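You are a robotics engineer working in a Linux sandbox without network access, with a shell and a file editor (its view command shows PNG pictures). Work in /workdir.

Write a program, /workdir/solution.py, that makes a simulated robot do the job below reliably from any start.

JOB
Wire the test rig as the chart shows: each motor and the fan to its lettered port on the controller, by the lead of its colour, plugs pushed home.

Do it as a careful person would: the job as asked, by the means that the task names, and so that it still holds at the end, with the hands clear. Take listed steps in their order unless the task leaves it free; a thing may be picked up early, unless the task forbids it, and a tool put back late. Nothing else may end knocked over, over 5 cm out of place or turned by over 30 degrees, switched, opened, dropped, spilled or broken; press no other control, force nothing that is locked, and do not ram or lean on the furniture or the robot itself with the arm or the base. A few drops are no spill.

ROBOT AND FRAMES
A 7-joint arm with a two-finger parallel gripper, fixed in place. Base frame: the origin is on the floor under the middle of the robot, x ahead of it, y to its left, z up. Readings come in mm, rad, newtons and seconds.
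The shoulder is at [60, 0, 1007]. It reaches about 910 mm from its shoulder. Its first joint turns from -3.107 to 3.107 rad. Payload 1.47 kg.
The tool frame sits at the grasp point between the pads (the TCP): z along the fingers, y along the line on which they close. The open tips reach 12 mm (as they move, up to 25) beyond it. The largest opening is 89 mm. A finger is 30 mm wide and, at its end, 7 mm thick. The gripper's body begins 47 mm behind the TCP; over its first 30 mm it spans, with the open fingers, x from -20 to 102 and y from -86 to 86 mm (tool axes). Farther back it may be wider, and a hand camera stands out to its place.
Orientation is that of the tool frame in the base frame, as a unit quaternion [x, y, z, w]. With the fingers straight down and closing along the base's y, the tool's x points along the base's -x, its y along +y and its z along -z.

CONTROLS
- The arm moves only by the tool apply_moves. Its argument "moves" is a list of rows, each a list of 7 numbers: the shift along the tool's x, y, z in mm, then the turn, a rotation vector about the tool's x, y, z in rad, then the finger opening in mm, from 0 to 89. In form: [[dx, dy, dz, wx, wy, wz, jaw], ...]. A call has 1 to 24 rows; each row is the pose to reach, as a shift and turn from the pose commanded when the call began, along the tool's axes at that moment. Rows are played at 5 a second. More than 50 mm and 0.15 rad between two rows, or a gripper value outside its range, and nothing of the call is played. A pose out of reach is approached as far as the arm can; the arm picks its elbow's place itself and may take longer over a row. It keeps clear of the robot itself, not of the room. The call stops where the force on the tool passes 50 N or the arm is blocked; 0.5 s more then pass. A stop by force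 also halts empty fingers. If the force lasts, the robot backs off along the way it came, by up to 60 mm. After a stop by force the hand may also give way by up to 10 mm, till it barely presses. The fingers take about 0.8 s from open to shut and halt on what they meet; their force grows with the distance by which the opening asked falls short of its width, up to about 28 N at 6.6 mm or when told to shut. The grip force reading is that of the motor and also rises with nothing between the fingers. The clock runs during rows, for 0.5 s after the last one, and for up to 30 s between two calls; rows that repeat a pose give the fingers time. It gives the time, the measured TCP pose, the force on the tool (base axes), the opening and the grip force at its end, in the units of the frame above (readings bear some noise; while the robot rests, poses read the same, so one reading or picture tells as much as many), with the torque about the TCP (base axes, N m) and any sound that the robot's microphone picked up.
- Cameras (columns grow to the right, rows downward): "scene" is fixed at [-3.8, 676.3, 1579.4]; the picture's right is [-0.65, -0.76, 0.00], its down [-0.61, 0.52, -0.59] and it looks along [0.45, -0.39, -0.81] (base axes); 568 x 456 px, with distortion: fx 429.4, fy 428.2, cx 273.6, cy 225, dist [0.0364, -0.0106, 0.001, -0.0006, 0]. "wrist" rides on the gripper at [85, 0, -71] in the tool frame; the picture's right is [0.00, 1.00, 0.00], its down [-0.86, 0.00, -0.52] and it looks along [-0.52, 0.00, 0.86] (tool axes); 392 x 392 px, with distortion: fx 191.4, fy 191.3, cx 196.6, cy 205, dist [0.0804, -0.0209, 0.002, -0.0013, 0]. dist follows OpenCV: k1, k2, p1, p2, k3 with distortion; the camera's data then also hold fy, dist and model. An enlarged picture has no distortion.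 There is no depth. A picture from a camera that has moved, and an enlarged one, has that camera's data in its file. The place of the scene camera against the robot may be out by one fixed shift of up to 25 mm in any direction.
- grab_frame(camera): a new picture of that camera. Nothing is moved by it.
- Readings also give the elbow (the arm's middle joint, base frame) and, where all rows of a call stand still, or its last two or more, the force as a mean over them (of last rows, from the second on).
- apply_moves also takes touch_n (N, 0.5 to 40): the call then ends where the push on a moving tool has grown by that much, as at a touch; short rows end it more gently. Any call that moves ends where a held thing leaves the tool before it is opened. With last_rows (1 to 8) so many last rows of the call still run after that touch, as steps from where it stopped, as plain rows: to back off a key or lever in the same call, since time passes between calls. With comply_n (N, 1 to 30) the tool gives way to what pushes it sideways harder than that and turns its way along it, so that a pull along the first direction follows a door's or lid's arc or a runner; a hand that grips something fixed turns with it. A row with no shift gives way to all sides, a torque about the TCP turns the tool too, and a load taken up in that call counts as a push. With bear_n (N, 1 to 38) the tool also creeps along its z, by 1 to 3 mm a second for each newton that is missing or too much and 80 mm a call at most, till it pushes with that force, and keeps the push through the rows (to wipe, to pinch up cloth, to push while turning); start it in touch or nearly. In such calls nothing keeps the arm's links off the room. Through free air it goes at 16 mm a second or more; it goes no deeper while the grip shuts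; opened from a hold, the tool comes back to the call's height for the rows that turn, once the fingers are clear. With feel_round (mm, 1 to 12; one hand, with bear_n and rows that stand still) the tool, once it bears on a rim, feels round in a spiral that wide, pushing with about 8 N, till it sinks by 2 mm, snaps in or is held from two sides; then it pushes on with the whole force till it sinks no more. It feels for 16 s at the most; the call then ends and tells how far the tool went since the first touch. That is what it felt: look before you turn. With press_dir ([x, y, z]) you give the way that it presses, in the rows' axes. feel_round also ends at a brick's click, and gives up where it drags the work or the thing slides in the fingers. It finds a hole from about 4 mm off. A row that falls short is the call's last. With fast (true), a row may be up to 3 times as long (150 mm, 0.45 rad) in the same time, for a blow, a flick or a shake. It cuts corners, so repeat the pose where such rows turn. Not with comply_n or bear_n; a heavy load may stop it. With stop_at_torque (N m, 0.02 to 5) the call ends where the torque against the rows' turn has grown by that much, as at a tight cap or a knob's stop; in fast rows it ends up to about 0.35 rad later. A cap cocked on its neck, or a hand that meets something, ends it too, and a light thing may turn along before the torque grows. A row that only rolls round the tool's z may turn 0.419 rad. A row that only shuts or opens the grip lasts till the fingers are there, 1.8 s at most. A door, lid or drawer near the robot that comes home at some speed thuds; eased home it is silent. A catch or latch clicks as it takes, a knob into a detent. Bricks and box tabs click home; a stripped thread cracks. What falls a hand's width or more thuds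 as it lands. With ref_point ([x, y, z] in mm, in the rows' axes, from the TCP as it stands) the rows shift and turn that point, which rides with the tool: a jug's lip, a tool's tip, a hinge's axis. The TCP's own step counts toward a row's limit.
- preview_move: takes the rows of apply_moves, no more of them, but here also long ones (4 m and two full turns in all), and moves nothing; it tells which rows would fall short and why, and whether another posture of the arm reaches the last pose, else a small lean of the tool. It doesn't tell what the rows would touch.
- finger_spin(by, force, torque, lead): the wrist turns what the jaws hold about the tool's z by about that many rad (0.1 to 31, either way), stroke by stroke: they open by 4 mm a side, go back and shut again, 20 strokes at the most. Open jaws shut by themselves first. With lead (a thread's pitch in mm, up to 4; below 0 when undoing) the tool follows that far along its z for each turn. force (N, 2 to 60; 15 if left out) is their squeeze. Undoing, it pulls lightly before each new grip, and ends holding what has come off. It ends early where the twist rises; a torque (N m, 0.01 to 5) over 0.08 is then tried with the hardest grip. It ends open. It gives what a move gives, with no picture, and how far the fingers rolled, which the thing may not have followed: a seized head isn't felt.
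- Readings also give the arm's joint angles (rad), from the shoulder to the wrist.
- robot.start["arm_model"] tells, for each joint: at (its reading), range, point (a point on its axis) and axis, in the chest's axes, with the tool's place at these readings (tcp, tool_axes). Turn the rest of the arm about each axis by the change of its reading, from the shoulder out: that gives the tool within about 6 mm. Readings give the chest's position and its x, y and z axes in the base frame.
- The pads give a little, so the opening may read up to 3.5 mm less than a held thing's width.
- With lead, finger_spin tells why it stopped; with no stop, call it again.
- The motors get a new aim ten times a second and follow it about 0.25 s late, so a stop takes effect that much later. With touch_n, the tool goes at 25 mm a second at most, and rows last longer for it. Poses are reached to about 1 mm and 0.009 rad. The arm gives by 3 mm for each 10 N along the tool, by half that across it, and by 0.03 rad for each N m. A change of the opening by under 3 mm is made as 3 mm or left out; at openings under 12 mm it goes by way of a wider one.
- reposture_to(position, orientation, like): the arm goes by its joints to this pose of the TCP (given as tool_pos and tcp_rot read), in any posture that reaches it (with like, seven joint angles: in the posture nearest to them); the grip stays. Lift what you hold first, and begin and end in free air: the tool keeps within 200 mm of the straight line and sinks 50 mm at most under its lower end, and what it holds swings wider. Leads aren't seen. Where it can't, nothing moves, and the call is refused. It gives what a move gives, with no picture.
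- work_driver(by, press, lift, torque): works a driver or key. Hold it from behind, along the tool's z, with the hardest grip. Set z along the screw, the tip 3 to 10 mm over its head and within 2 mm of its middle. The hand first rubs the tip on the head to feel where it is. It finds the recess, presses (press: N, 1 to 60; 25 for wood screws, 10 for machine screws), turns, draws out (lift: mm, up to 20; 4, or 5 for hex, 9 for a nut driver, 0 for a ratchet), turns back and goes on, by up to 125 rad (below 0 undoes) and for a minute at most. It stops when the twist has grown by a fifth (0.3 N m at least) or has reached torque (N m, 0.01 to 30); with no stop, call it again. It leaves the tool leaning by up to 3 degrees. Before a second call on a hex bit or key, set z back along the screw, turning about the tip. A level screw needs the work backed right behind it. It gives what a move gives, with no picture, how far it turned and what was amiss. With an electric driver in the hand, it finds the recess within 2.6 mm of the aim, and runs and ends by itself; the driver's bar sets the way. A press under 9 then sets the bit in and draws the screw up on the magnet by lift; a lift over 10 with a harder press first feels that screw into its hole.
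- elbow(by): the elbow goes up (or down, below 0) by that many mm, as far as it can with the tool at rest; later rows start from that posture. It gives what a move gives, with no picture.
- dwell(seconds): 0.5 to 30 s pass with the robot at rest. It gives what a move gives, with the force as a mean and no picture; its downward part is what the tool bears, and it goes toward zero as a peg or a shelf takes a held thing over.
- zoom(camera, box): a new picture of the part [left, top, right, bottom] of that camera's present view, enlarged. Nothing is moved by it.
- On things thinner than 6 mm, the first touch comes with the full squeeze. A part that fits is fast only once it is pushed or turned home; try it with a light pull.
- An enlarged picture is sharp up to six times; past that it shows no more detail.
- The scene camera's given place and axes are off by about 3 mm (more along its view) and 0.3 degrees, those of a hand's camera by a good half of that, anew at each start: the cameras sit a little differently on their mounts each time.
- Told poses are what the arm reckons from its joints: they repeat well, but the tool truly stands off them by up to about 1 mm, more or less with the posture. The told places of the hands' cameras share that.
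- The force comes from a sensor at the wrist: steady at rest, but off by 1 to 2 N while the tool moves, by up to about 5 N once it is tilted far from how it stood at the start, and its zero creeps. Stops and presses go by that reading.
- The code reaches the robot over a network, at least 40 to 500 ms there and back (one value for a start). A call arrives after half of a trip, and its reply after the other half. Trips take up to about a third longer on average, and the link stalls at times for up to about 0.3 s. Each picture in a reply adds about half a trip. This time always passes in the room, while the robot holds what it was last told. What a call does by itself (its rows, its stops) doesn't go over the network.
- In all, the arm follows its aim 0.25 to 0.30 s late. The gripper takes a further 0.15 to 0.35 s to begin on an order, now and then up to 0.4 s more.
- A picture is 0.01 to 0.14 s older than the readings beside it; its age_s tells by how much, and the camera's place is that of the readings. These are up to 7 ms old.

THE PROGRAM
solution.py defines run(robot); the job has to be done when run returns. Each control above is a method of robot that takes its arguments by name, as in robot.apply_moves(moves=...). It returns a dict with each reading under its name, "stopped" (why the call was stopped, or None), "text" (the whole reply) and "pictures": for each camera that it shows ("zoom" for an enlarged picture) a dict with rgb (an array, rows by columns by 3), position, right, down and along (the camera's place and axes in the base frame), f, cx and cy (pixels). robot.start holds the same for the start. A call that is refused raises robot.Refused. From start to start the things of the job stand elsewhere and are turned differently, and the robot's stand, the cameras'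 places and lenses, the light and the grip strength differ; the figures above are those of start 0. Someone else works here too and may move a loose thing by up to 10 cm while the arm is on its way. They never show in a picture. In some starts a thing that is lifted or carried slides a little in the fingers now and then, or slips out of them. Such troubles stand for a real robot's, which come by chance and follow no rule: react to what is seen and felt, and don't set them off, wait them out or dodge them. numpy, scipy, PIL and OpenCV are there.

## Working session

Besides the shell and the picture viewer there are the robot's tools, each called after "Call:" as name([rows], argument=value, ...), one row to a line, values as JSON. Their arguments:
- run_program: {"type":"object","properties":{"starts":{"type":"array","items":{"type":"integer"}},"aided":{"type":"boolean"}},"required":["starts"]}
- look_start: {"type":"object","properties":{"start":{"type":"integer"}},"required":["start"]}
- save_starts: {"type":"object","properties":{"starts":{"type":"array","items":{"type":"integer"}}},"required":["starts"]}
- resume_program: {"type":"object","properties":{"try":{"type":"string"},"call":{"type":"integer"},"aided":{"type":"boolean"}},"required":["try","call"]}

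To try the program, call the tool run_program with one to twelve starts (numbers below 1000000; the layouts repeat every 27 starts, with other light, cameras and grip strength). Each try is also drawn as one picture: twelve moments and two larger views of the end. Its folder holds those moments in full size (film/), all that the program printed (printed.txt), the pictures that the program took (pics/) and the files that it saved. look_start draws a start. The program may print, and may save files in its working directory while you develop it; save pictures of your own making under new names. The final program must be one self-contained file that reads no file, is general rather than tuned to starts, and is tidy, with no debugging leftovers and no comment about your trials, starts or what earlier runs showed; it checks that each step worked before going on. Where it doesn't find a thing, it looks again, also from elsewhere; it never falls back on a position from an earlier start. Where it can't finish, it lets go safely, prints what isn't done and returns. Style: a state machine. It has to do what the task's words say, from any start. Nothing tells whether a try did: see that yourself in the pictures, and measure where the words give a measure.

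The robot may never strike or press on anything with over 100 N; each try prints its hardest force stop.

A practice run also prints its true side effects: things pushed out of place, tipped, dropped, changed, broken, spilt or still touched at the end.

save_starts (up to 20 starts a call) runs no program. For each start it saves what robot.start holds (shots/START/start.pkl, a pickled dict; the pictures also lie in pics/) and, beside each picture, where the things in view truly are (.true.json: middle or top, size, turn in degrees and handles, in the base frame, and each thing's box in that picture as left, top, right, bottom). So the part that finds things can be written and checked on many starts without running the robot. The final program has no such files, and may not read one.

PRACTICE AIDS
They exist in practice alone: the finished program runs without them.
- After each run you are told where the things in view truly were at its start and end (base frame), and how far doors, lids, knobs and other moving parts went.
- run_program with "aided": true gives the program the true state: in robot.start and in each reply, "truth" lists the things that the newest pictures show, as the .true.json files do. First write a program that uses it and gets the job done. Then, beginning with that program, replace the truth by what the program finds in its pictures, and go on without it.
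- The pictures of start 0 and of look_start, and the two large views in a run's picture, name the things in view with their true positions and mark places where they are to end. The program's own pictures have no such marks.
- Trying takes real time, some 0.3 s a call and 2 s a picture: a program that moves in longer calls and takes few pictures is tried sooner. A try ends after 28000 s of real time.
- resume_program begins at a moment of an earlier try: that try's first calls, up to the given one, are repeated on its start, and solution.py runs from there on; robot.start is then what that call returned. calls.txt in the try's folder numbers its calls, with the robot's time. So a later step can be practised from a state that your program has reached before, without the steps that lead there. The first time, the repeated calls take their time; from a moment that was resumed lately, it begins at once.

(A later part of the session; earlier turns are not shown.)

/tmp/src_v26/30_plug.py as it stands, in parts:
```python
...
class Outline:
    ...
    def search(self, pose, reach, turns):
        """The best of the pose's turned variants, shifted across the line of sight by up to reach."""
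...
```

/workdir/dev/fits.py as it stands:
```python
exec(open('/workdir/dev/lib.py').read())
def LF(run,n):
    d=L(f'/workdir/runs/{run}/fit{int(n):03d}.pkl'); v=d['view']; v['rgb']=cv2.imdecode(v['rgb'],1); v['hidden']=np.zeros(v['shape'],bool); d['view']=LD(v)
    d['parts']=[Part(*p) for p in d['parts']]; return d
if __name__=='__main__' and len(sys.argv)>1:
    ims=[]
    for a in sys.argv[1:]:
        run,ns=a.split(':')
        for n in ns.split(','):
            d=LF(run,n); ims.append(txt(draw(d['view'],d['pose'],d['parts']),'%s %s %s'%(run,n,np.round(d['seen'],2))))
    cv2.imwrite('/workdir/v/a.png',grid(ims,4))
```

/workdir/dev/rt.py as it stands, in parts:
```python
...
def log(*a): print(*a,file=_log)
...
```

```bash
cd /workdir; head -120 runs/031_start77/log.txt | cut -c1-200; cat dev/trace.py
```

```text
0 FIND_RIG 
6 CALIBRATE 
   lens [ 1.49 -0.62 -3.1 ] 0.53
12 READ_RIG 
   socket [-80.2   -0.89  44.31] 0.74
   socket [-78.72  -0.89  44.31] 0.72
   socket [-40.27  -0.66  44.  ] 0.77
   socket [-38.63  -0.66  44.19] 0.75
   socket [39.73 -0.54 44.52] 0.74
   socket [41.26 -0.54 43.85] 0.77
   socket [79.92 -0.44 44.49] 0.73
   socket [81.31 -0.44 43.67] 0.76
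71 SURVEY 
92 CHOOSE 
   plan01 green ['(-472.0 -128.0 6.0 h-168 u0 r0)', '(-126.0 -38.0 6.0 h18 u0 r0)'] take (-126.0 -38.0 6.0 h18 u0 r0) cost 6.0 firm to -80 
92 PICK green
   fit000 look 1.00 (-123.9 -40.4 5.2 h14 u0 r-1) moved [ 1.3 -3.  -0.8] intool [ -5.9   7.7 115.1] pitch 11.1 roll 7.1
   fit001 look 0.97 (-123.9 -40.3 5.6 h14 u0 r-1) moved [0.  0.1 0.4] intool [ 6.2 -1.8 59.6] pitch 8.1 roll -4.0
   fit002 look 0.93 (-123.9 -40.1 5.5 h14 u0 r0) moved [ 0.   0.2 -0.1] intool [ 8.8 -0.5 25.5] pitch 11.7 roll -0.2
   width 18.0 tool (-137.3 -43.9 28.6 h14 u12 r180)
   fit003 held 0.97 (-128.0 -40.8 64.5 h15 u1 r0) moved [-0.1  0.6  0.1] intool [ 8.7 -0.6 25.4] pitch 11.7 roll -0.1
114 INSERT green
   fit004 held 1.00 (-79.3 -51.5 70.2 h89 u-0 r-0) moved [ 0.  -0.   0.1] intool [ 8.7 -0.6 25.4] pitch 11.7 roll -0.0
   PUSH HIT True green socket [-80.1  -0.1  40.3] aim 0.5  err [-0.2  0.5 -0.3] F [  1. -10.  -0.] [(7, 6.9), (9, 5.1), (11, 4.2), (15, 3.1), (10, -0.5), 't8']
128 RELEASE green
   fit005 seat 0.82 (-80.2 -12.1 40.8 h90 u-0 r0) moved [2.5 0.1 0.5] intool [90.5  0.4 96.3] pitch 22.3 roll 0.1
133 CHOOSE green
   plan02 green ['(-370.0 -112.0 6.0 h-174 u0 r0)'] take (-370.0 -112.0 6.0 h-174 u0 r0) cost 4.1 firm to -189 
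138 PICK green
   fit006 look 0.86 (-371.5 -113.5 5.8 h-175 u2 r-4) moved [ 1.7  1.4 -0.2] intool [ -2.3 -14.7 113.8] pitch 6.6 roll -6.0
   fit007 look 0.94 (-371.4 -113.9 6.0 h-175 u1 r-1) moved [-0.1  0.3  0.2] intool [ 5.6 -3.1 61.6] pitch 8.9 roll -9.2
   fit008 look 1.00 (-371.6 -113.9 5.8 h-175 u1 r-0) moved [ 0.2  0.  -0.2] intool [ 8.  -1.  31.9] pitch 8.2 roll -9.6
   width 0.0 tool (-358.5 -117.2 35.7 h-174 u9 r170)
   SETBACK Setback('the fingers did not close on the plug alone') 
155 RECOVER green
155 LET_GO green
160 CHOOSE green
   plan03 green ['(-372.0 -104.0 6.0 h180 u0 r0)'] take (-372.0 -104.0 6.0 h180 u0 r0) cost 12.7 firm to -189 
164 PICK green
   fit009 look 0.85 (-372.0 -104.7 5.5 h178 u1 r-1) moved [ 0.   0.7 -0.5] intool [ -3.6 -13.  113.8] pitch 6.9 roll -8.8
   fit010 look 0.95 (-371.7 -105.2 5.7 h178 u0 r-1) moved [-0.4  0.5  0.2] intool [ 7.3 -2.5 60. ] pitch 5.0 roll -8.9
   fit011 look 0.96 (-371.8 -105.2 5.8 h177 u1 r-0) moved [ 0.1 -0.   0. ] intool [ 8.2  0.1 30.3] pitch 3.9 roll -9.4
   width 0.0 tool (-361.5 -110.8 34.9 h179 u4 r170)
   SETBACK Setback('the fingers did not close on the plug alone') 
182 RECOVER green
182 LET_GO green
186 CHOOSE green
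   plan04 green ['(-372.0 -102.0 6.0 h180 u0 r0)'] take (-372.0 -102.0 6.0 h180 u0 r0) cost 16.5 firm to -189 
190 PICK green
   fit012 look 0.90 (-372.1 -102.5 5.8 h176 u1 r-1) moved [ 0.1  0.5 -0.2] intool [ -2.3 -13.  113.2] pitch 7.2 roll -8.3
   fit013 look 0.89 (-372.0 -102.9 6.1 h176 u1 r-1) moved [-0.1  0.3  0.3] intool [ 6.5 -2.9 62. ] pitch 8.5 roll -9.4
   fit014 look 0.95 (-372.0 -103.0 5.9 h176 u1 r-0) moved [ 0.   0.2 -0.2] intool [ 8.4 -1.1 31.9] pitch 8.6 roll -9.4
   width 0.0 tool (-359.0 -108.1 35.8 h178 u9 r170)
   SETBACK Setback('the fingers did not close on the plug alone') 
210 RECOVER green
210 LET_GO green
214 CHOOSE green
   plan05 green ['(-372.0 -96.0 6.0 h174 u0 r0)'] take (-372.0 -96.0 6.0 h174 u0 r0) cost 14.3 firm to -189 
218 PICK green
   fit015 look 0.76 (-372.0 -96.5 6.0 h174 u1 r-4) moved [-0.1  0.5 -0. ] intool [ -0.3 -12.5 113.7] pitch 6.6 roll -6.0
   fit016 look 0.87 (-372.0 -97.1 6.1 h173 u1 r-1) moved [-0.   0.6  0.1] intool [ 6.2 -2.8 61.2] pitch 8.5 roll -8.9
   fit017 look 0.92 (-372.0 -97.2 6.0 h173 u1 r-1) moved [ 0.   0.2 -0.1] intool [ 8.7 -0.4 31.9] pitch 8.1 roll -9.1
   width 0.0 tool (-359.4 -103.7 35.9 h174 u9 r170)
   SETBACK Setback('the fingers did not close on the plug alone') 
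239 RECOVER green
239 LET_GO green
243 CHOOSE green
   plan06 green ['(-370.0 -88.0 6.0 h174 u0 r0)'] take (-370.0 -88.0 6.0 h174 u0 r0) cost 8.9 firm to -189 
247 PICK green
   fit018 look 0.88 (-370.8 -89.1 5.8 h170 u1 r-1) moved [ 0.6  1.2 -0.2] intool [ -0.2 -12.3 114.2] pitch 7.5 roll -8.5
   fit019 look 0.89 (-370.7 -89.2 6.0 h170 u1 r-1) moved [-0.   0.1  0.2] intool [ 5.5 -2.5 60.5] pitch 8.4 roll -9.2
   fit020 look 0.93 (-370.7 -89.2 5.9 h170 u1 r-1) moved [-0.   0.  -0.1] intool [ 8.6 -0.4 31.8] pitch 8.2 roll -9.5
   width 0.0 tool (-358.4 -96.4 35.7 h172 u9 r170)
   SETBACK Setback('the fingers did not close on the plug alone') 
267 RECOVER green
267 LET_GO green
271 CHOOSE green
   plan07 green ['(-368.0 -80.0 6.0 h168 u0 r0)'] take (-368.0 -80.0 6.0 h168 u0 r0) cost 8.1 firm to -189 
275 PICK green
   fit021 look 0.85 (-370.0 -81.2 5.7 h167 u1 r-1) moved [ 1.7  1.5 -0.3] intool [ -2.2 -14.  114.6] pitch 7.0 roll -9.1
   fit022 look 0.85 (-369.9 -81.2 6.1 h166 u1 r-1) moved [-0.1  0.   0.5] intool [ 6.4 -2.4 60.8] pitch 8.8 roll -9.2
   fit023 look 0.94 (-369.9 -81.5 5.9 h166 u1 r-1) moved [-0.1  0.3 -0.2] intool [ 8.1 -0.4 32.7] pitch 8.1 roll -9.3
   width 0.0 tool (-358.5 -89.4 36.7 h168 u8 r170)
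   SETBACK Setback('the fingers did not close on the plug alone') 
292 RECOVER green
292 LET_GO green
296 CHOOSE green
   plan08 green ['(-368.0 -76.0 6.0 h162 u0 r0)'] take (-368.0 -76.0 6.0 h162 u0 r0) cost 7.3 firm to -189 
300 PICK green
   fit024 look 0.90 (-368.3 -77.8 5.3 h162 u0 r1) moved [-0.3  1.8 -0.7] intool [  2.9 -14.4 112.9] pitch 3.3 roll -10.9
   fit025 look 0.88 (-368.7 -77.6 5.6 h163 u0 r-0) moved [ 0.4 -0.1  0.3] intool [ 7.6 -2.2 59.3] pitch 4.2 roll -9.9
   fit026 look 0.90 (-368.7 -77.8 5.7 h163 u1 r-0) moved [-0.1  0.2  0.1] intool [ 8.5 -1.1 30. ] pitch 3.5 roll -9.3
   width 0.0 tool (-359.6 -84.6 34.8 h164 u4 r170)
   SETBACK Setback('the fingers did not close on the plug alone') 
317 RECOVER green
317 LET_GO green
322 CHOOSE green
   plan09 blue ['(394.0 -76.0 6.0 h-6 u0 r0)', '(36.0 -62.0 6.0 h180 u0 r0)'] take (36.0 -62.0 6.0 h180 u0 r0) cost 3.0 firm to 80 
333 PICK blue
   fit027 look 0.96 (34.9 -63.5 5.6 h-178 u1 r-3) moved [ 1.1  1.5 -0.4] intool [  2.6 -14.2 113.7] pitch 2.8 roll -7.4
   fit028 look 0.98 (34.8 -63.8 5.6 h-179 u1 r-1) moved [0.1 0.4 0.1] intool [ 7.9 -3.2 59.7] pitch 4.2 roll -9.0
   fit029 look 1.00 (35.1 -63.9 5.7 h-179 u0 r-0) moved [-0.3  0.1  0. ] intool [ 8.2  0.1 24.8] pitch 4.1 roll -9.7
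   width 18.7 tool (45.4 -68.0 29.3 h-178 u5 r170)
   fit030 held 0.96 (36.8 -68.6 64.9 h-179 u1 r0) moved [ 0.3  1.  -0.7] intool [ 8.5 -1.1 25.3] pitch 3.8 roll -10.3
354 INSERT blue
   fit031 held 0.95 (80.4 -53.1 70.3 h90 u0 r0) moved [-0.2  0.1 -0.2] intool [ 8.3 -1.3 25.5] pitch 4.0 roll -10.6
   PUSH MISS False blue socket [80.1 -0.1 40.3] aim 0.5  err [  0.1 -14.    0.7] F [ 0. -1.  0.] [(5, 6.2), (8, 4.5), (11, 3.6), (14, 3.1), (18, 2.4), (21, 2.1), (23, 0.7), (1, 14.0), 't13']
   fit032 held 0.98 (79.8 -51.4 69.5 h90 u-3 r-1) moved [ 0.7 -0.2 -0.9] intool [ 8.9 -1.3 26.5] pitch 6.4 roll -9.2
   PUSH MISS False blue socket [80.1 -0.1 40.3] aim 2.5 felt err [ -0.7 -14.5   4.1] F [-0. -0.  0.] [(6, 6.3), (8, 6.1), (14, 5.9), (1, 4.9), (7, 4.6), (11, 4.3), (15, 4.0), (18, 3.7), (23, 3.4), (0,
   fit033 held 1.00 (80.2 -52.2 69.4 h89 u-4 r-7) moved [-0.3 -0.7 -0.6] intool [ 8.5 -0.7 27.2] pitch 10.4 roll -2.6
398 PUT_DOWN blue
409 CHOOSE blue
   plan10 blue ['(88.0 -98.0 6.0 h156 u0 r0)', '(378.0 -76.0 6.0 h66 u0 r0)'] take (88.0 -98.0 6.0 h156 u0 r0) cost 0.9 firm to 80 
420 PICK blue
   fit034 look 0.92 (86.6 -97.8 5.6 h151 u1 r0) moved [ 1.4  0.4 -0.4] intool [  3.3  -1.1 111.9] pitch 3.1 roll -0.2
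   fit035 look 0.89 (86.6 -97.6 5.5 h151 u0 r-0) moved [ 0.1 -0.2 -0.1] intool [ 5.2  0.7 59.6] pitch 12.0 roll 0.3
   fit036 look 0.91 (86.5 -97.8 5.8 h151 u0 r-1) moved [0.  0.3 0.3] intool [ 8.3 -0.4 24.6] pitch 12.5 roll 1.0
   width 18.0 tool (98.6 -103.9 28.0 h151 u13 r-180)
   fit037 held 0.85 (90.1 -100.8 65.6 h151 u1 r-1) moved [-0.3  0.5  0.1] intool [ 8.  -0.5 24.4] pitch 11.6 roll 0.6
440 INSERT blue
import traceback as _tb
_views=[]
_cur=['']
_jl=open('joints.txt','w',buffering=1)
JOB=[None]
def _fmt(p,job=None):
    q=inverse(JOB[0].rig)@p
    return '(%.1f %.1f %.1f h%.0f u%.0f r%.0f)'%(*q[:3,3],np.degrees(bearing(q[:3,0])),np.degrees(np.arcsin(np.clip(q[2,0],-1,1))),np.degrees(np.arctan2(q[2,1],q[2,2])))
def _pack(view):
    d=dump(view); d['rgb']=cv2.imencode('.png',d['rgb'])[1]; d['hidden']=None; return d
def _wrap(cls,name):
    def deco(f):
        old=getattr(cls,name)
        def new(self,*a,**k): return f(old,self,*a,**k)
        new.__name__=name; setattr(cls,name,new)
    return deco
_ms=[]
@_wrap(Outline,'fit_plug')
def _(old,self,*a):
    r=old(self,*a); _ms.append(r); return r
@_wrap(Outline,'find_plug')
def _(old,self,guesses,*a):
    _ms.clear(); res=old(self,guesses,*a); guess=guesses[0][0]
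    pose,m=max(_ms,key=lambda r:r[1]+(r[0] is res)); n=len(_views); _views.append(0); j=JOB[0]
    save('fit%03d'%n,dict(mask=np.packbits(self.mask),view=_pack(self.view),guess=guess,parts=[(p.vertices,p.radius,p.colour) for p in self.parts],args=a,screens=self.screens,pose=pose,seen=m,tool=j.arm.pose))
    r=inverse(j.arm.pose)@pose
    kind='seat' if len(self.parts)==1 else 'held' if self.screens else 'look'
    log('   fit%03d'%n,kind,'%.2f'%m,_fmt(pose),'moved',np.round((inverse(guess)@pose)[:3,3],1),'intool',np.round(r[:3,3],1),'pitch %.1f roll %.1f'%(np.degrees(np.arctan2(r[2,0],r[0,0])),np.degrees(np.arcsin(r[2,1]))))
    return res
@_wrap(Outline,'refine')
def _(old,self,guess,*a):
    pose,m=old(self,guess,*a)
    if self.parts[0].colour=='black': log('   lens',(inverse(JOB[0].arm.pose)@pose)[:3,3],'%.2f'%m)
    return pose,m
_match=match_socket
def match_socket(view,rig,socket,search):
    spot,score=_match(view,rig,socket,search)
    if search[0]<10 and score<.8: log('   socket',apply(inverse(rig),spot),'%.2f'%score)
    return spot,score
@_wrap(Arm,'note')
def _(old,self,reply):
    if reply.get('stopped') and 'as was asked' not in reply['stopped'] and 'it sank' not in reply['stopped'] or 'heard' in reply['text'] and 'snap' not in reply['text'] or 'out of reach' in reply['text']:
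        log('   !!',reply['time'],reply.get('stopped'),[l[:150] for l in reply['text'].split('\n') if 'heard' in l or 'out of reach' in l])
    old(self,reply)
    j=JOB[0]
    print(reply['time'],_cur[0],*reply['joint angles'],'|',*np.round(self.measured[:3,3]),'|',*np.round(self.strain(self.measured),2),'|',*reply['elbow'],'|',*reply['tcp_rot'],file=_jl)
    if j and _push: _push.append((round(float(-self.force@j.rig[:3,1])),round(float((j.entry(0)-self.measured)[:3,3]@j.rig[:3,1]),1)))
    elif np.linalg.norm(self.force)>12: log('   FORCE',reply['time'],self.force)
    return reply
_push=[]; _felt=[]
@_wrap(Arm,'feel_in')
def _(old,self,d): _felt.append(0); return old(self,d)
@_wrap(Job,'push')
def _(old,self,offset):
    _push.append(0)
    t0=self.arm.reply['time']; _felt.clear()
    try: r=old(self,offset)
    finally: p=_push[2:]+['t%.0f'%(self.arm.reply['time']-t0)]; _push.clear()
    e=self.rig[:3,:3].T@(self.arm.measured-self.entry(0))[:3,3]
    log('   PUSH','HIT' if r else 'MISS','snap' in self.arm.reply['text'],self.lead.colour,'socket',np.round(self.local(self.socket.place),1),'aim',offset,'felt'*len(_felt),'err',np.round(e,1),'F',np.round(self.arm.force@self.rig[:3,:3]),p)
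    return r
@_wrap(Job,'close_on')
def _(old,self,p):
    try: old(self,p)
    finally: log('   width',self.arm.width,'tool',_fmt(self.arm.pose))
@_wrap(Job,'__init__')
def _(old,self,robot): old(self,robot); JOB[0]=self
_plans=[]
def _state(old,self):
    _cur[0]=old.__name__
    log('%.0f'%self.arm.reply['time'],old.__name__.upper(),self.lead.colour if self.lead else '')
    try: r=old(self)
    except Exception as e:
        log('   SETBACK',repr(e)[:200],'' if isinstance(e,Setback) else _tb.format_exc()); raise
    if old.__name__ in('choose','survey','push_back') and self.plan is not None:
        cv2.imwrite('plan%02d.jpg'%len(_plans),np.clip(np.exp(self.plan.colour[::-1,:,2:]+np.stack([self.plan.colour[::-1,:,1]-.35,0*self.plan.colour[::-1,:,0],self.plan.colour[::-1,:,0]+.17],-1)-(self.plan.colour[::-1,:,:2].sum(-1,keepdims=True))/3)*150,0,255).astype(np.uint8)); _plans.append(0)
    if old.__name__=='choose' and self.lead:
        g=self.grasp_on(self.plug) if r==self.pick else None
        log('   plan%02d'%(len(_plans)-1),self.lead.colour,[_fmt(p) for p in self.lead.plugs],*(['take',_fmt(self.plug),'cost %.1f'%g.cost,'firm' if g.firm else 'weak','to %d'%self.local(self.socket.place)[0],{'hoist':'RELAY','draw_clear':'SNAG','tug':'TUG'}.get(self.errand.__name__,'')] if g else []))
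    if old.__name__=='lay': log('   spot',_fmt(self.lead.plugs[0]))
    return r
for _n in 'find_rig calibrate read_rig survey choose pick draw_clear tug push_back unhook hoist lay pay_out insert release put_down unplug rake check recover let_go finish'.split(): _wrap(Job,_n)(_state)

@_wrap(Arm,'travel')
def _(old,self,*a,**k):
    import sys
    if sys._getframe(2).f_code.co_name=='swing': log('   !! reposture refused')
    return old(self,*a,**k)
MAX_SETBACKS=14

@_wrap(Plan,'chart_foot')
def _(old,self,p):
    r=old(self,p); log('   foot',r and (r[0],round(np.degrees(bearing(r[1]))))); return r
```

```bash
cd /workdir; cat src/50_grasp.py; python3 dev/fits.py 031_start77:7,8,11,14,20,29
```

```text
# ---------------------------------------------------------------- choosing grasps

@dataclass
class Grasp:
    """A tool pose to close the fingers at. A firm grasp is good enough to push a plug home."""
    pose: np.ndarray
    opening: float
    firm: bool
    cost: float

    def above(self, height):
        """The pose on the way in: along the fingers for the last 20 mm, straight down before that."""
        return shifted(self.pose, -min(height, 20) * self.pose[:3, 2] + max(height - 20, 0) * UP)


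@functools.lru_cache(maxsize=None)
def hand_points(opening):
    """Points over the underside and flanks of the hand and its camera, in tool axes."""
    half = opening / 2
    outlines = (
        (16, ((half, TIP), (half + 7, TIP), (half + 7, -14))),
        (8, ((half + 14, 17), (half + 14, -14), (half + 19, -21))),
        (7, ((half + 19, -21), (half + 31, -31), (half + 44, -35), (half + 53, -42), (50, -70))),
        (26, ((0, -46), (51, -46))), (32, ((51, -46), (51, -100))), (38, ((51, -100), (45, -260))))
    points = []
    for length, outline in outlines:
        for start, end in zip(outline, outline[1:]):
            for y, z in np.linspace(start, end, int(np.hypot(*np.subtract(end, start)) / 5) + 2):
                points += [(x, side * y, z) for x in np.linspace(-length, length, 5) for side in (-1, 1)]
    for x, z in ((-56, -80), (-38, -80), (50, -106), (76, -76), (96, -63), (104, -75), (111, -88)):
        points += [(x, y, z) for y in (-22, -11, 0, 11, 22)]
    return np.array(points)


def clearance(plan, pose, points, margin=3):
    """Least height of the points over the obstacles within the margin of them."""
    local = apply(inverse(plan.rig) @ pose, points)
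    nearby = local[:, None] + np.array([(1, 0, 0), (-1, 0, 0), (0, 1, 0), (0, -1, 0)]) * margin
    heights = plan.sample(plan.heights, nearby).max(1)
    return np.min(local[:, 2] - heights, where=heights > 0, initial=100)


def pinch_pose(centre, heading, pitch, roll, opening, front, floor):
    """Tool pose around a thing, its pads ending front mm ahead of the centre and just over the floor."""
    rotation = tool_rotation(heading, pitch, roll)
    tips = corners((-16, 16, -opening / 2 - 7, opening / 2 + 7, TIP, TIP)) @ rotation.T
    ahead = level(heading)
    conditions = np.array([rotation[:, 1], ahead, UP])
    values = (0, front - (tips @ ahead).max(), floor + 0.5 - centre[2] - tips[:, 2].min())
    return make_pose(rotation, centre + np.linalg.solve(conditions, values))


def on_side(plug):
    return abs(plug[2, 1]) > 1.7 * abs(plug[2, 2])


def half_height(plug):
    return abs(plug[2, 1:3]) @ (9, 6)


def askew(plug):
    """The roll of a plug that a twist in its lead holds up on one edge; nought if it lies on a face or a flank."""
    roll = wrap(2 * np.arctan2(plug[2, 1], plug[2, 2]) + np.pi * on_side(plug)) / 2
    return roll * (abs(roll) > 0.15)


def plug_grasp(arm, plan, plug, clutter, lean):
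    """The best grasp on a plug that lies at this pose, or None.

    clutter is the layer of the other leads; lean is the least pitch, in degrees, that serves at the socket."""
    centre, heading, slope = plug[:3, 3], bearing(plug[:3, 0]), np.arcsin(plug[2, 0])
    floor, skew = max(BENCH_Z, centre[2] - half_height(plug) - 1.5), np.clip(askew(plug), -0.52, 0.52)
    top = np.pad(patch((-12, 12, -7, 7)), ((0, 0), (0, 1)))
    covered = plan.sample(clutter, apply(inverse(plan.rig) @ plug, top)).mean()
    choices = []
    for opening, backward, pitch, roll, lift in itertools.product(
            (28.0, 24.0), (False, True), (4, 8, 12, 16, 20, 28, 36, -5, -14, -22),
            (0, 5, -5, 10, -10, 14, -14, 18, -18), (0, 4)):
        firm = not (backward or lift or on_side(plug)) and lean <= pitch <= max(lean, 12) and abs(roll) < 11
        cost = 0.1 * abs(pitch - lean) + 0.3 * abs(roll) + 6 * (not firm) + (opening < 28) + lift / 2 + 40 * covered
        if not (lift and abs(roll) > 5):
            choices.append((cost, firm, opening, backward, np.radians(pitch), np.radians(roll), lift))
    best = None
    for cost, firm, opening, backward, pitch, roll, lift in sorted(choices):
        if best and best.cost <= cost:
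            break
        tilt = pitch + (-slope if backward else slope)
        front = 32 * np.cos(tilt) - 7 if pitch > 0.3 else 7.5
        roll += -skew if backward else skew
        pose = pinch_pose(centre, heading + np.pi * backward, tilt, roll, opening, front, floor + lift)
        shallow = max(0, apply(inverse(pose), centre)[2] - 25.5)
        grasp = Grasp(pose, opening, firm, cost + 2 * shallow * bool(skew))
        if abs(roll) > 0.6 or not (arm.reaches(pose) and arm.reaches(grasp.above(90))):
            continue
        if min(clearance(plan, stage, hand_points(opening)) for stage in (pose, grasp.above(20))) < 3:
            continue
        tips = patch((-18, 18, 9.5, opening / 2 + 10), (-18, 18, -opening / 2 - 10, -9.5))
        tips = apply(inverse(plan.rig) @ pose, np.column_stack([tips, np.full(len(tips), TIP)]))
        grasp.cost += 80 * np.mean(plan.sample(clutter, tips) * (tips[:, 2] < 6))
        best = grasp if best is None or grasp.cost < best.cost else best
    return best


def hanging(rotation, length):
    """For a plug held at this rotation: the way to the tip of the plug that hangs from it, and where that one faces."""
    tail = -rotation[:, 0]
    bend = np.arccos(-tail[2])
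    facing = turn(unit(np.cross(tail, -UP)) * bend) @ rotation[:, 2]
    share = bend / (np.pi / 2)
    return 55 * share ** 1.3 * level(bearing(tail)) - (length + 21 - 38 * share ** 2) * UP, facing
```

View /workdir/v/a.png

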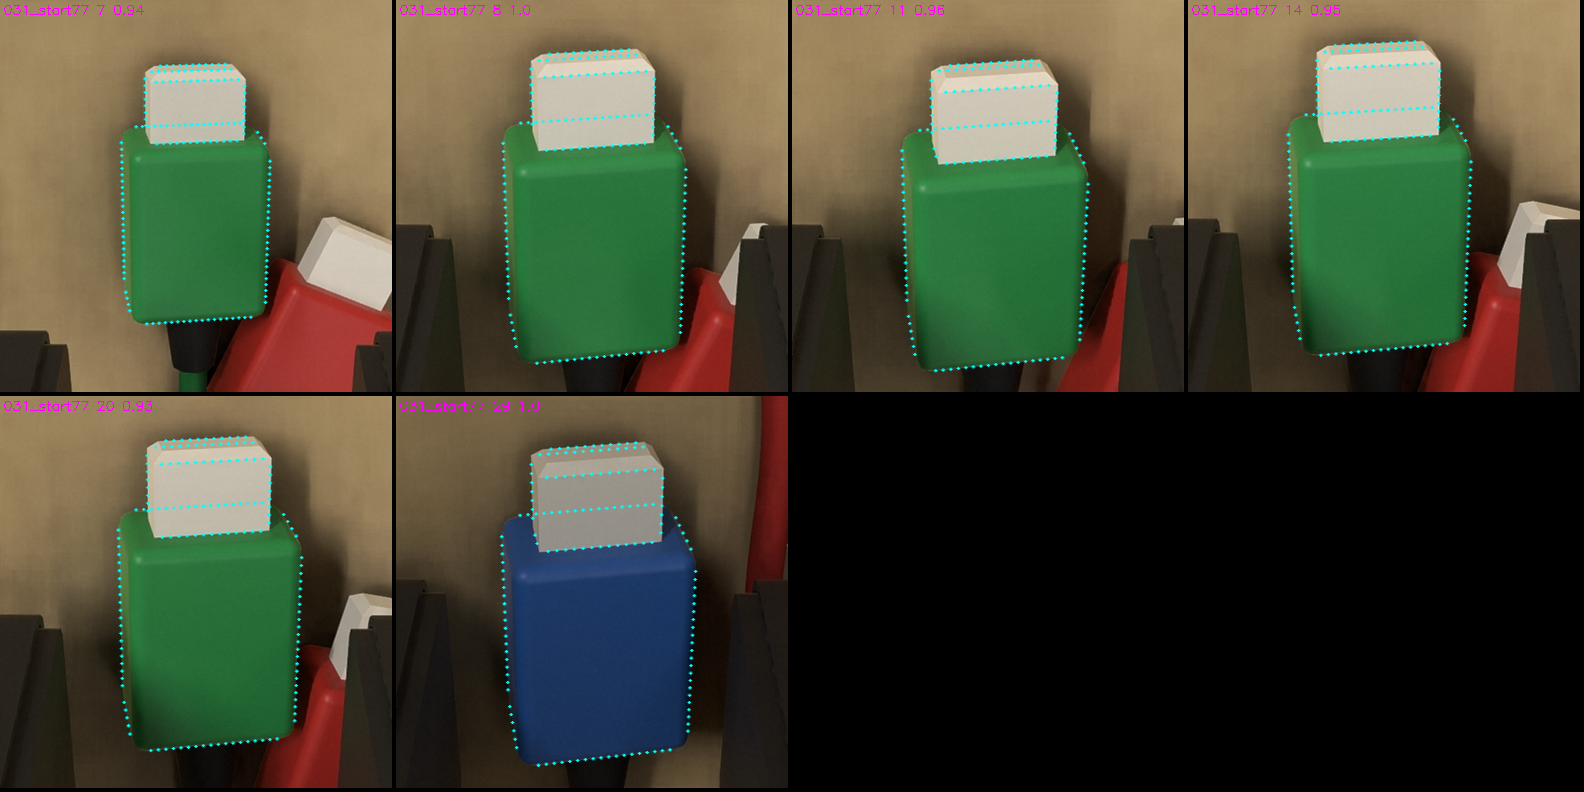

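```bash
cd /workdir; cat src/35_map.py; dev/brief.sh 031_start77 | cut -c1-260 | tail -28; grep -n "red" runs/031_start71/printed.txt | head; ls runs/031_start71 | grep -v fit | head -40
```

```text
# ---------------------------------------------------------------- the plan of the bench

def disc(radius):
    return cv2.getStructuringElement(cv2.MORPH_ELLIPSE, (2 * radius + 1,) * 2)


def patch(*boxes):
    """Points spread over flat boxes (x0, x1, y0, y1)."""
    return np.array([point for x0, x1, y0, y1 in boxes for point in itertools.product(
        np.linspace(x0, x1, int((x1 - x0) / 3.5) + 1), np.linspace(y0, y1, int((y1 - y0) / 3.5) + 1))])


class Plan:
    """The bench from above in rig axes, one cell to the mm, pieced together from pictures."""

    xs = np.arange(BENCH[0], BENCH[1] + 40.0)
    ys = np.arange(BENCH[2] - 60, BENCH[3] + 0.0)

    def __init__(self, rig, sockets):
        self.rig, self.sockets = rig, sockets
        self.colour = np.zeros((len(self.ys), len(self.xs), 3), np.float32)
        self.known = np.zeros(self.colour.shape[:2], bool)
        self.fresh = self.known.copy()
        self.bulk = self.heights = None

    def cells(self, box):
        return (slice(*np.searchsorted(self.ys, box[2:4])), slice(*np.searchsorted(self.xs, box[0:2])))

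    def sample(self, layer, points):
        column = np.clip(np.round(points[..., 0] - self.xs[0]).astype(int), 0, len(self.xs) - 1)
        row = np.clip(np.round(points[..., 1] - self.ys[0]).astype(int), 0, len(self.ys) - 1)
        return layer[row, column]

    def fixtures(self):
        """Boxes of the rig and of the plugs that sit in it."""
        seats = [apply(inverse(self.rig), socket.place)[0] for socket in self.sockets if socket.filled]
        return rig_boxes() + [(x - 9, x + 9, -33, 0, 34, 46) for x in seats]

    def paint(self, view, box):
        """Take the part of the bench within the box from this picture."""
        rows, columns = self.cells(box)
        frame = shifted(self.rig, 5 * UP)
        colours, seen = view.rectify(frame, self.xs[columns], self.ys[rows])
        shadow = view.outline_boxes(self.rig, np.add(self.fixtures(), (-3, 3, -1.5, 3, 0, 2)))
        free = view.rectify(frame, self.xs[columns], self.ys[rows], shadow)[1]
        colours = (log_colour(colours) - bench_colour(view.rgb)) * free[..., None]
        self.colour[rows, columns][seen] = colours[seen]
        self.known[rows, columns] |= seen
        self.fresh[rows, columns] |= seen
        self.bulk = self.find_bulk()
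        self.heights = self.find_heights()

    def find_bulk(self):
        """Mask of the large things that stand on the bench, such as the chart."""
        foreign = (np.linalg.norm(self.colour[..., :2], axis=-1) > 0.15) | (self.colour[..., 2] < -0.8)
        foreign[self.ys < BENCH[2] + 5] = False
        solid = cv2.morphologyEx((foreign | ~self.known).astype(np.uint8), cv2.MORPH_CLOSE, disc(1))
        core = cv2.morphologyEx(solid, cv2.MORPH_OPEN, disc(18))
        return (cv2.dilate(core, disc(5)) > 0) & (solid > 0) & (self.ys[:, None] > BENCH[2])

    def find_heights(self):
        """Height of all that the hand has to keep clear of; large things are taken to be steep."""
        padded = np.pad(self.bulk, 1, mode="edge")
        heights = np.minimum(ndimage.distance_transform_edt(padded, sampling=(2, 8))[1:-1, 1:-1], 280)
        heights[self.ys < 150] = np.minimum(heights[self.ys < 150], 50)
        heights[:, self.xs > BENCH[1]] = 1000
        for box in self.fixtures():
            heights[self.cells(box)] = np.maximum(heights[self.cells(box)], box[5])
        return heights.astype(np.float32)

    def layer(self, name):
        """How far each cell shows the colour. The fringe of a blue thing would pass for white."""
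        cover = tint(self.colour, name).astype(np.float32) * ~self.bulk
        if name == "white":
            cover *= 1 - cv2.dilate(tint(self.colour, "blue").astype(np.float32), disc(2))
        cover[self.ys < BENCH[2] - (2 if name in ("white", "black") else 25)] = 0
        return cover

    def clutter(self, name):
        """How far each cell is taken up by a lead of another colour."""
        return np.max([self.layer(other) for other in CHROMA if other != name], 0)

    def room(self, name):
        """Distance of each cell from the leads of other colours."""
        return ndimage.distance_transform_edt(cv2.blur(self.clutter(name), (5, 5)) < 0.4)

    def cable(self, name):
        """Mask of what shows of a lead, short of the bench's pale edge."""
        return (cv2.blur(self.layer(name), (3, 3)) > 0.5) & self.fresh & (self.ys[:, None] > BENCH[2] + 20)

    def snags(self, name):
        """Places where a lead runs up to a large thing, under whose edge it may be caught."""
        gap = ndimage.distance_transform_edt(~self.bulk)
        pieces, count = ndimage.label(self.cable(name) & (gap > 3), np.ones((3, 3)))
        long = 1 + np.flatnonzero(ndimage.maximum(gap, pieces, np.arange(1, count + 1)) > 40)
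        rows, columns = np.nonzero(np.isin(pieces, long) & (gap < 8))
        return np.column_stack([self.xs[columns], self.ys[rows], np.zeros(len(rows))])

    def chart_foot(self, place):
        """The chart's front corner near a place and the way along its foot from there, or None."""
        inward = -np.sign(place[0])
        mask = self.bulk & self.fresh & (self.ys[:, None] > 0) & (abs(self.xs - place[0]) < 200)
        front = np.column_stack([self.xs, self.ys[mask.argmax(0)], 0 * self.xs])[mask.any(0)]
        inner = front[inward * (front[:, 0] - place[0]) > 50]
        if len(inner) < 100:
            return None
        slope, offset = stats.siegelslopes(inner[:, 1], inner[:, 0])
        foot = front[abs(front[:, :2] @ (-slope, 1) - offset) < 4]
        return (foot[np.argmin(inward * foot[:, 0])], inward * unit([1, slope, 0])) if len(foot) > 100 else None

    def plugs(self, name):
        """Poses of the loose plugs of a colour in the fresh part of the plan, the likeliest first."""
        own, black, white = self.layer(name), tint(self.colour, "black"), tint(self.colour, "white")
        core = (cv2.blur(own, (11, 11)) > 0.72) & self.fresh & (self.ys[:, None] > BENCH[2] - 10)
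        rows, columns = np.nonzero(core[::2, ::2])
        spots = np.column_stack([self.xs[2 * columns], self.ys[2 * rows]])
        headings = np.radians(np.arange(0, 360, 6))
        spins = np.array([turn(UP * heading)[:2, :2] for heading in headings])

        def mean(layer, *boxes):
            offsets = np.einsum("hij,pj->hpi", spins, patch(*boxes))
            return self.sample(layer, spots[:, None, None] + offsets).mean(-1)

        body = mean(own, (-10.5, 10.5, -5.5, 5.5)) * (0.75 + 0.25 * mean(own, (-10.5, 10.5, -8, -8), (-10.5, 10.5, 8, 8)))
        around = mean(own, (-12, 12, -15, -15), (-12, 12, 15, 15), (-16, -16, -10, 10), (16, 16, 8, 12), (16, 16, -12, -8))
        tail, nose = mean(black, (-18.5, -15, -1.75, 1.75)), mean(white, (15, 18.5, -1.75, 1.75))
        scores = body * (1 - around) * (0.25 + 0.5 * tail + 0.25 * nose)
        found = []
        while scores.size and scores.max() > 0.5 and len(found) < 4:
            spot, heading = np.unravel_index(np.argmax(scores), scores.shape)
            found.append(self.rig @ make_pose(turn(UP * headings[heading]), (*spots[spot], 6)))
            scores[np.linalg.norm(spots - spots[spot], axis=1) < 16] = 0
        return found
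214 05 green n1 (-372 -96 h174) 14.3 firm to -189 w0.0 <'the fingers did not close on the plug alone')> RECOVER LET_GO
243 06 green n1 (-370 -88 h174) 8.9 firm to -189 w0.0 <'the fingers did not close on the plug alone')> RECOVER LET_GO
271 07 green n1 (-368 -80 h168) 8.1 firm to -189 w0.0 <'the fingers did not close on the plug alone')> RECOVER LET_GO
296 08 green n1 (-368 -76 h162) 7.3 firm to -189 w0.0 <'the fingers did not close on the plug alone')> RECOVER LET_GO
322 09 blue n2 (36 -62 h180) 3.0 firm to 80 w18.7 MISS aim 0.5  err [  0.1 -14.    0.7] F [ 0. -1.  0.] [(5, 6.2), (8, 4.5), (11, 3.6), (14, 3.1), (18, 2.4), (21, 2.1), (23, 0.7), (1, 14.0), 't13'] MISSf aim 2.5 felt err [ -0.7 -14.5   4.1] F [-0. -0.  0.] [(6
409 10 blue n2 (88 -98 h156) 0.9 firm to 80 <443.0 stopped in row 5: the held thing left the tool; the commanded pose is now > <'stopped in row 5: the held thing left the tool; the commanded pose is now the m> RECOVER LET_GO
446 11 red n2 (148 -30 h6) 4.1 firm to 39 w18.7 MISS aim 0.5  err [  0.2 -14.3   1.1] F [-0.  0.  0.] [(7, 6.7), (12, 6.4), (17, 5.8), (19, 5.7), (24, 5.4), (0, 14.3), 't10'] MISSf aim 2.5 felt err [-0.7 -9.5 10. ] F [-0. -0.  0.] [(6, 6.4), (10, 6.2), (16, 6.
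540 12 red n2 (84 -96 h18) 0.0 firm to 39 HIT
591 13 red n1 (-354 -52 h138) 3.0 firm to -274 w0.0 <'the fingers did not close on the plug alone')> RECOVER LET_GO
621 14 red n1 (-356 -56 h144) 7.0 firm to -274 w0.0 <'the fingers did not close on the plug alone')> RECOVER LET_GO
647 15 red n1 (-360 -58 h144) 11.0 firm to -274 w0.0 <'the fingers did not close on the plug alone')> RECOVER LET_GO
676 16 red n1 (-362 -62 h150) 11.0 firm to -274 w0.0 <'the fingers did not close on the plug alone')> RECOVER LET_GO
700 17 red n1 (-368 -70 h162) 7.0 firm to -274 <723.7 stopped in row 1: the held thing left the tool; the commanded pose is now > w0.0 <'stopped in row 1: the held thing left the tool; the commanded pose is now the m> RECOVER LET_GO
728 18 red n1 (-370 -32 h144) 0.0 firm to -274 UNHOOK HIT
773 19 blue n2 (48 -130 h168) 0.3 firm to 80 HIT
824 20 blue n1 (358 -86 h18) 1.7 firm to 190 HIT
871 21 yellow n2 (-240 126 h-174) 0.0 firm to -40 RELAY HOIST spot(360 -100) HIT
976 22 yellow n1 (374 -118 h12) 0.0 firm to 275 w12.0 PUT_DOWN
1015 23 yellow n1 (360 -90 h24) 0.0 firm to 275 HIT
1060 24 white n2 (-224 222 h-174) 1.5 firm to 0 SNAG DRAW_CLEAR
1115 25 white n3  PUSH_BACK
1147 27 white n2 (-216 218 h174) 0.0 firm to 0 TUG TUG PUT_DOWN
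1210 28 white n3  PUSH_BACK
1214 30 white n2 (268 174 h18) 0.0 firm to 365 RELAY HOIST spot(430 -100) HIT
1330 31 white n1 (424 -104 h6) 0.0 firm to 365 HIT
1381 32 green n1  UNPLUG <1402.6 ['heard: pop']> HOIST spot(-320 -100) HIT
1470 33 green n1 (-346 -112 h156) 1.1 firm to -189 HIT
1514 34 green n1  CHECK FINISH
calls.txt
film
film.png
joints.txt
log.txt
pics
plan00.jpg
plan01.jpg
plan02.jpg
plan03.jpg
plan04.jpg
plan05.jpg
plan06.jpg
plan07.jpg
plan08.jpg
plan09.jpg
plan10.jpg
plan11.jpg
plan12.jpg
plan13.jpg
plan14.jpg
plan15.jpg
plan16.jpg
plan17.jpg
printed.txt
solution.py
```

```bash
cd /workdir; cat > /tmp/rs.py <<'E'
import re,glob,collections
S=collections.defaultdict(lambda:[0,0])
for f in sorted(glob.glob('runs/0[23]*/log.txt')):
    roll=None
    for l in open(f):
        m=re.search(r' held .*pitch (\S+) roll (\S+)',l)
        if m: roll=abs(float(m[2]))
        if 'PUSH ' in l and 'aim 0.5' in l and roll is not None:
            k=0 if roll<2.5 else 5 if roll<7.5 else 10
            S[k][0]+=1; S[k][1]+='HIT' in l
print(dict(S))
E
python3 /tmp/rs.py; cat runs/031_start71/printed.txt | tail; grep -n "seat" runs/031_start71/log.txt | tail -11 | cut -c1-100; grep "seat" runs/031_start104/log.txt | tail -11 | cut -c1-100
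```

```text
{0: [405, 392], 5: [32, 30], 10: [15, 6]}
193:   fit076 seat 1.00 (364.9 -11.4 40.3 h90 u-0 r-0) moved [ 3.  -0.7  1.5] intool [91.5 -0.1 95.8
197:   fit077 seat 1.00 (-274.3 -11.7 41.0 h90 u-0 r0) moved [ 2.9 -0.3  0.7] intool [89.6 -1.5 96.6
198:   fit078 seat 0.97 (-189.5 -12.0 40.7 h90 u0 r0) moved [ 2.7 -0.1  0.5] intool [ 97.7  -0.  121
199:   fit079 seat 0.97 (-79.7 -12.1 40.4 h91 u0 r-0) moved [ 2.4 -0.1  0.3] intool [ 96.8   0.6 121
200:   fit080 seat 0.96 (-39.8 -11.9 40.7 h90 u0 r0) moved [ 2.5 -0.1  0.5] intool [ 93.2  -2.1 101.
201:   fit081 seat 1.00 (-0.3 -11.9 40.9 h90 u-0 r0) moved [2.5 0.3 0.7] intool [90.6 -0.2 96.7] pit
202:   fit082 seat 0.87 (40.1 -11.6 41.1 h90 u-0 r0) moved [ 2.9 -0.2  0.7] intool [91.6 -0.4 97.4] 
203:   fit083 seat 0.82 (79.5 -11.7 40.8 h88 u-0 r0) moved [2.4 0.4 0.6] intool [91.4 -1.8 97. ] pit
204:   fit084 seat 0.92 (189.6 -11.9 40.5 h90 u-0 r-0) moved [ 2.9 -0.   0.5] intool [91.  -0.9 96.7
205:   fit085 seat 0.82 (274.2 -12.3 40.3 h90 u-0 r0) moved [2.6 0.1 0.5] intool [92.  -0.2 96.8] pi
206:   fit086 seat 0.90 (364.1 -12.0 39.4 h90 u-0 r-0) moved [2.4 0.2 0.6] intool [90.8  0.1 96.8] p
   fit076 seat 0.90 (365.6 -12.1 40.1 h90 u-0 r0) moved [ 2.6 -0.3  0.7] intool [93.9  2.  95.4] pit
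   fit077 seat 0.97 (-275.2 -12.1 40.4 h91 u-0 r-0) moved [ 2.9 -0.   0.6] intool [93.1  1.8 95.5] p
   fit078 seat 1.00 (-190.2 -11.5 40.2 h90 u-0 r-0) moved [ 3.  -0.   0.7] intool [93.3  1.9 96.1] p
   fit079 seat 0.81 (-80.0 -12.1 40.1 h91 u-0 r-0) moved [ 2.3 -0.2  0.4] intool [94.   1.6 95.7] pi
   fit080 seat 0.90 (-39.9 -11.7 40.2 h90 u-0 r0) moved [ 2.5 -0.1  0.6] intool [93.1  2.6 95.5] pit
   fit081 seat 1.00 (0.1 -11.7 40.1 h90 u-0 r-0) moved [ 2.4 -0.2  0.6] intool [93.2  1.6 96.1] pitc
   fit082 seat 0.88 (40.1 -11.6 40.3 h89 u-0 r-0) moved [ 2.7 -0.   0.7] intool [92.9  0.8 94.9] pit
   fit083 seat 0.79 (79.7 -13.0 39.8 h88 u-0 r-0) moved [1.6 0.4 0.1] intool [93.2  2.1 96.1] pitch 
   fit084 seat 0.97 (190.2 -11.8 39.9 h90 u-0 r0) moved [2.8 0.2 0.7] intool [93.5  1.2 95.9] pitch 
   fit085 seat 0.89 (275.6 -12.1 39.9 h90 u-0 r0) moved [ 2.6 -0.4  0.4] intool [92.9  2.1 95.1] pit
   fit086 seat 0.90 (365.4 -12.5 39.9 h90 u-0 r0) moved [ 2.1 -0.1  0.5] intool [92.5  2.  95.3] pit
```

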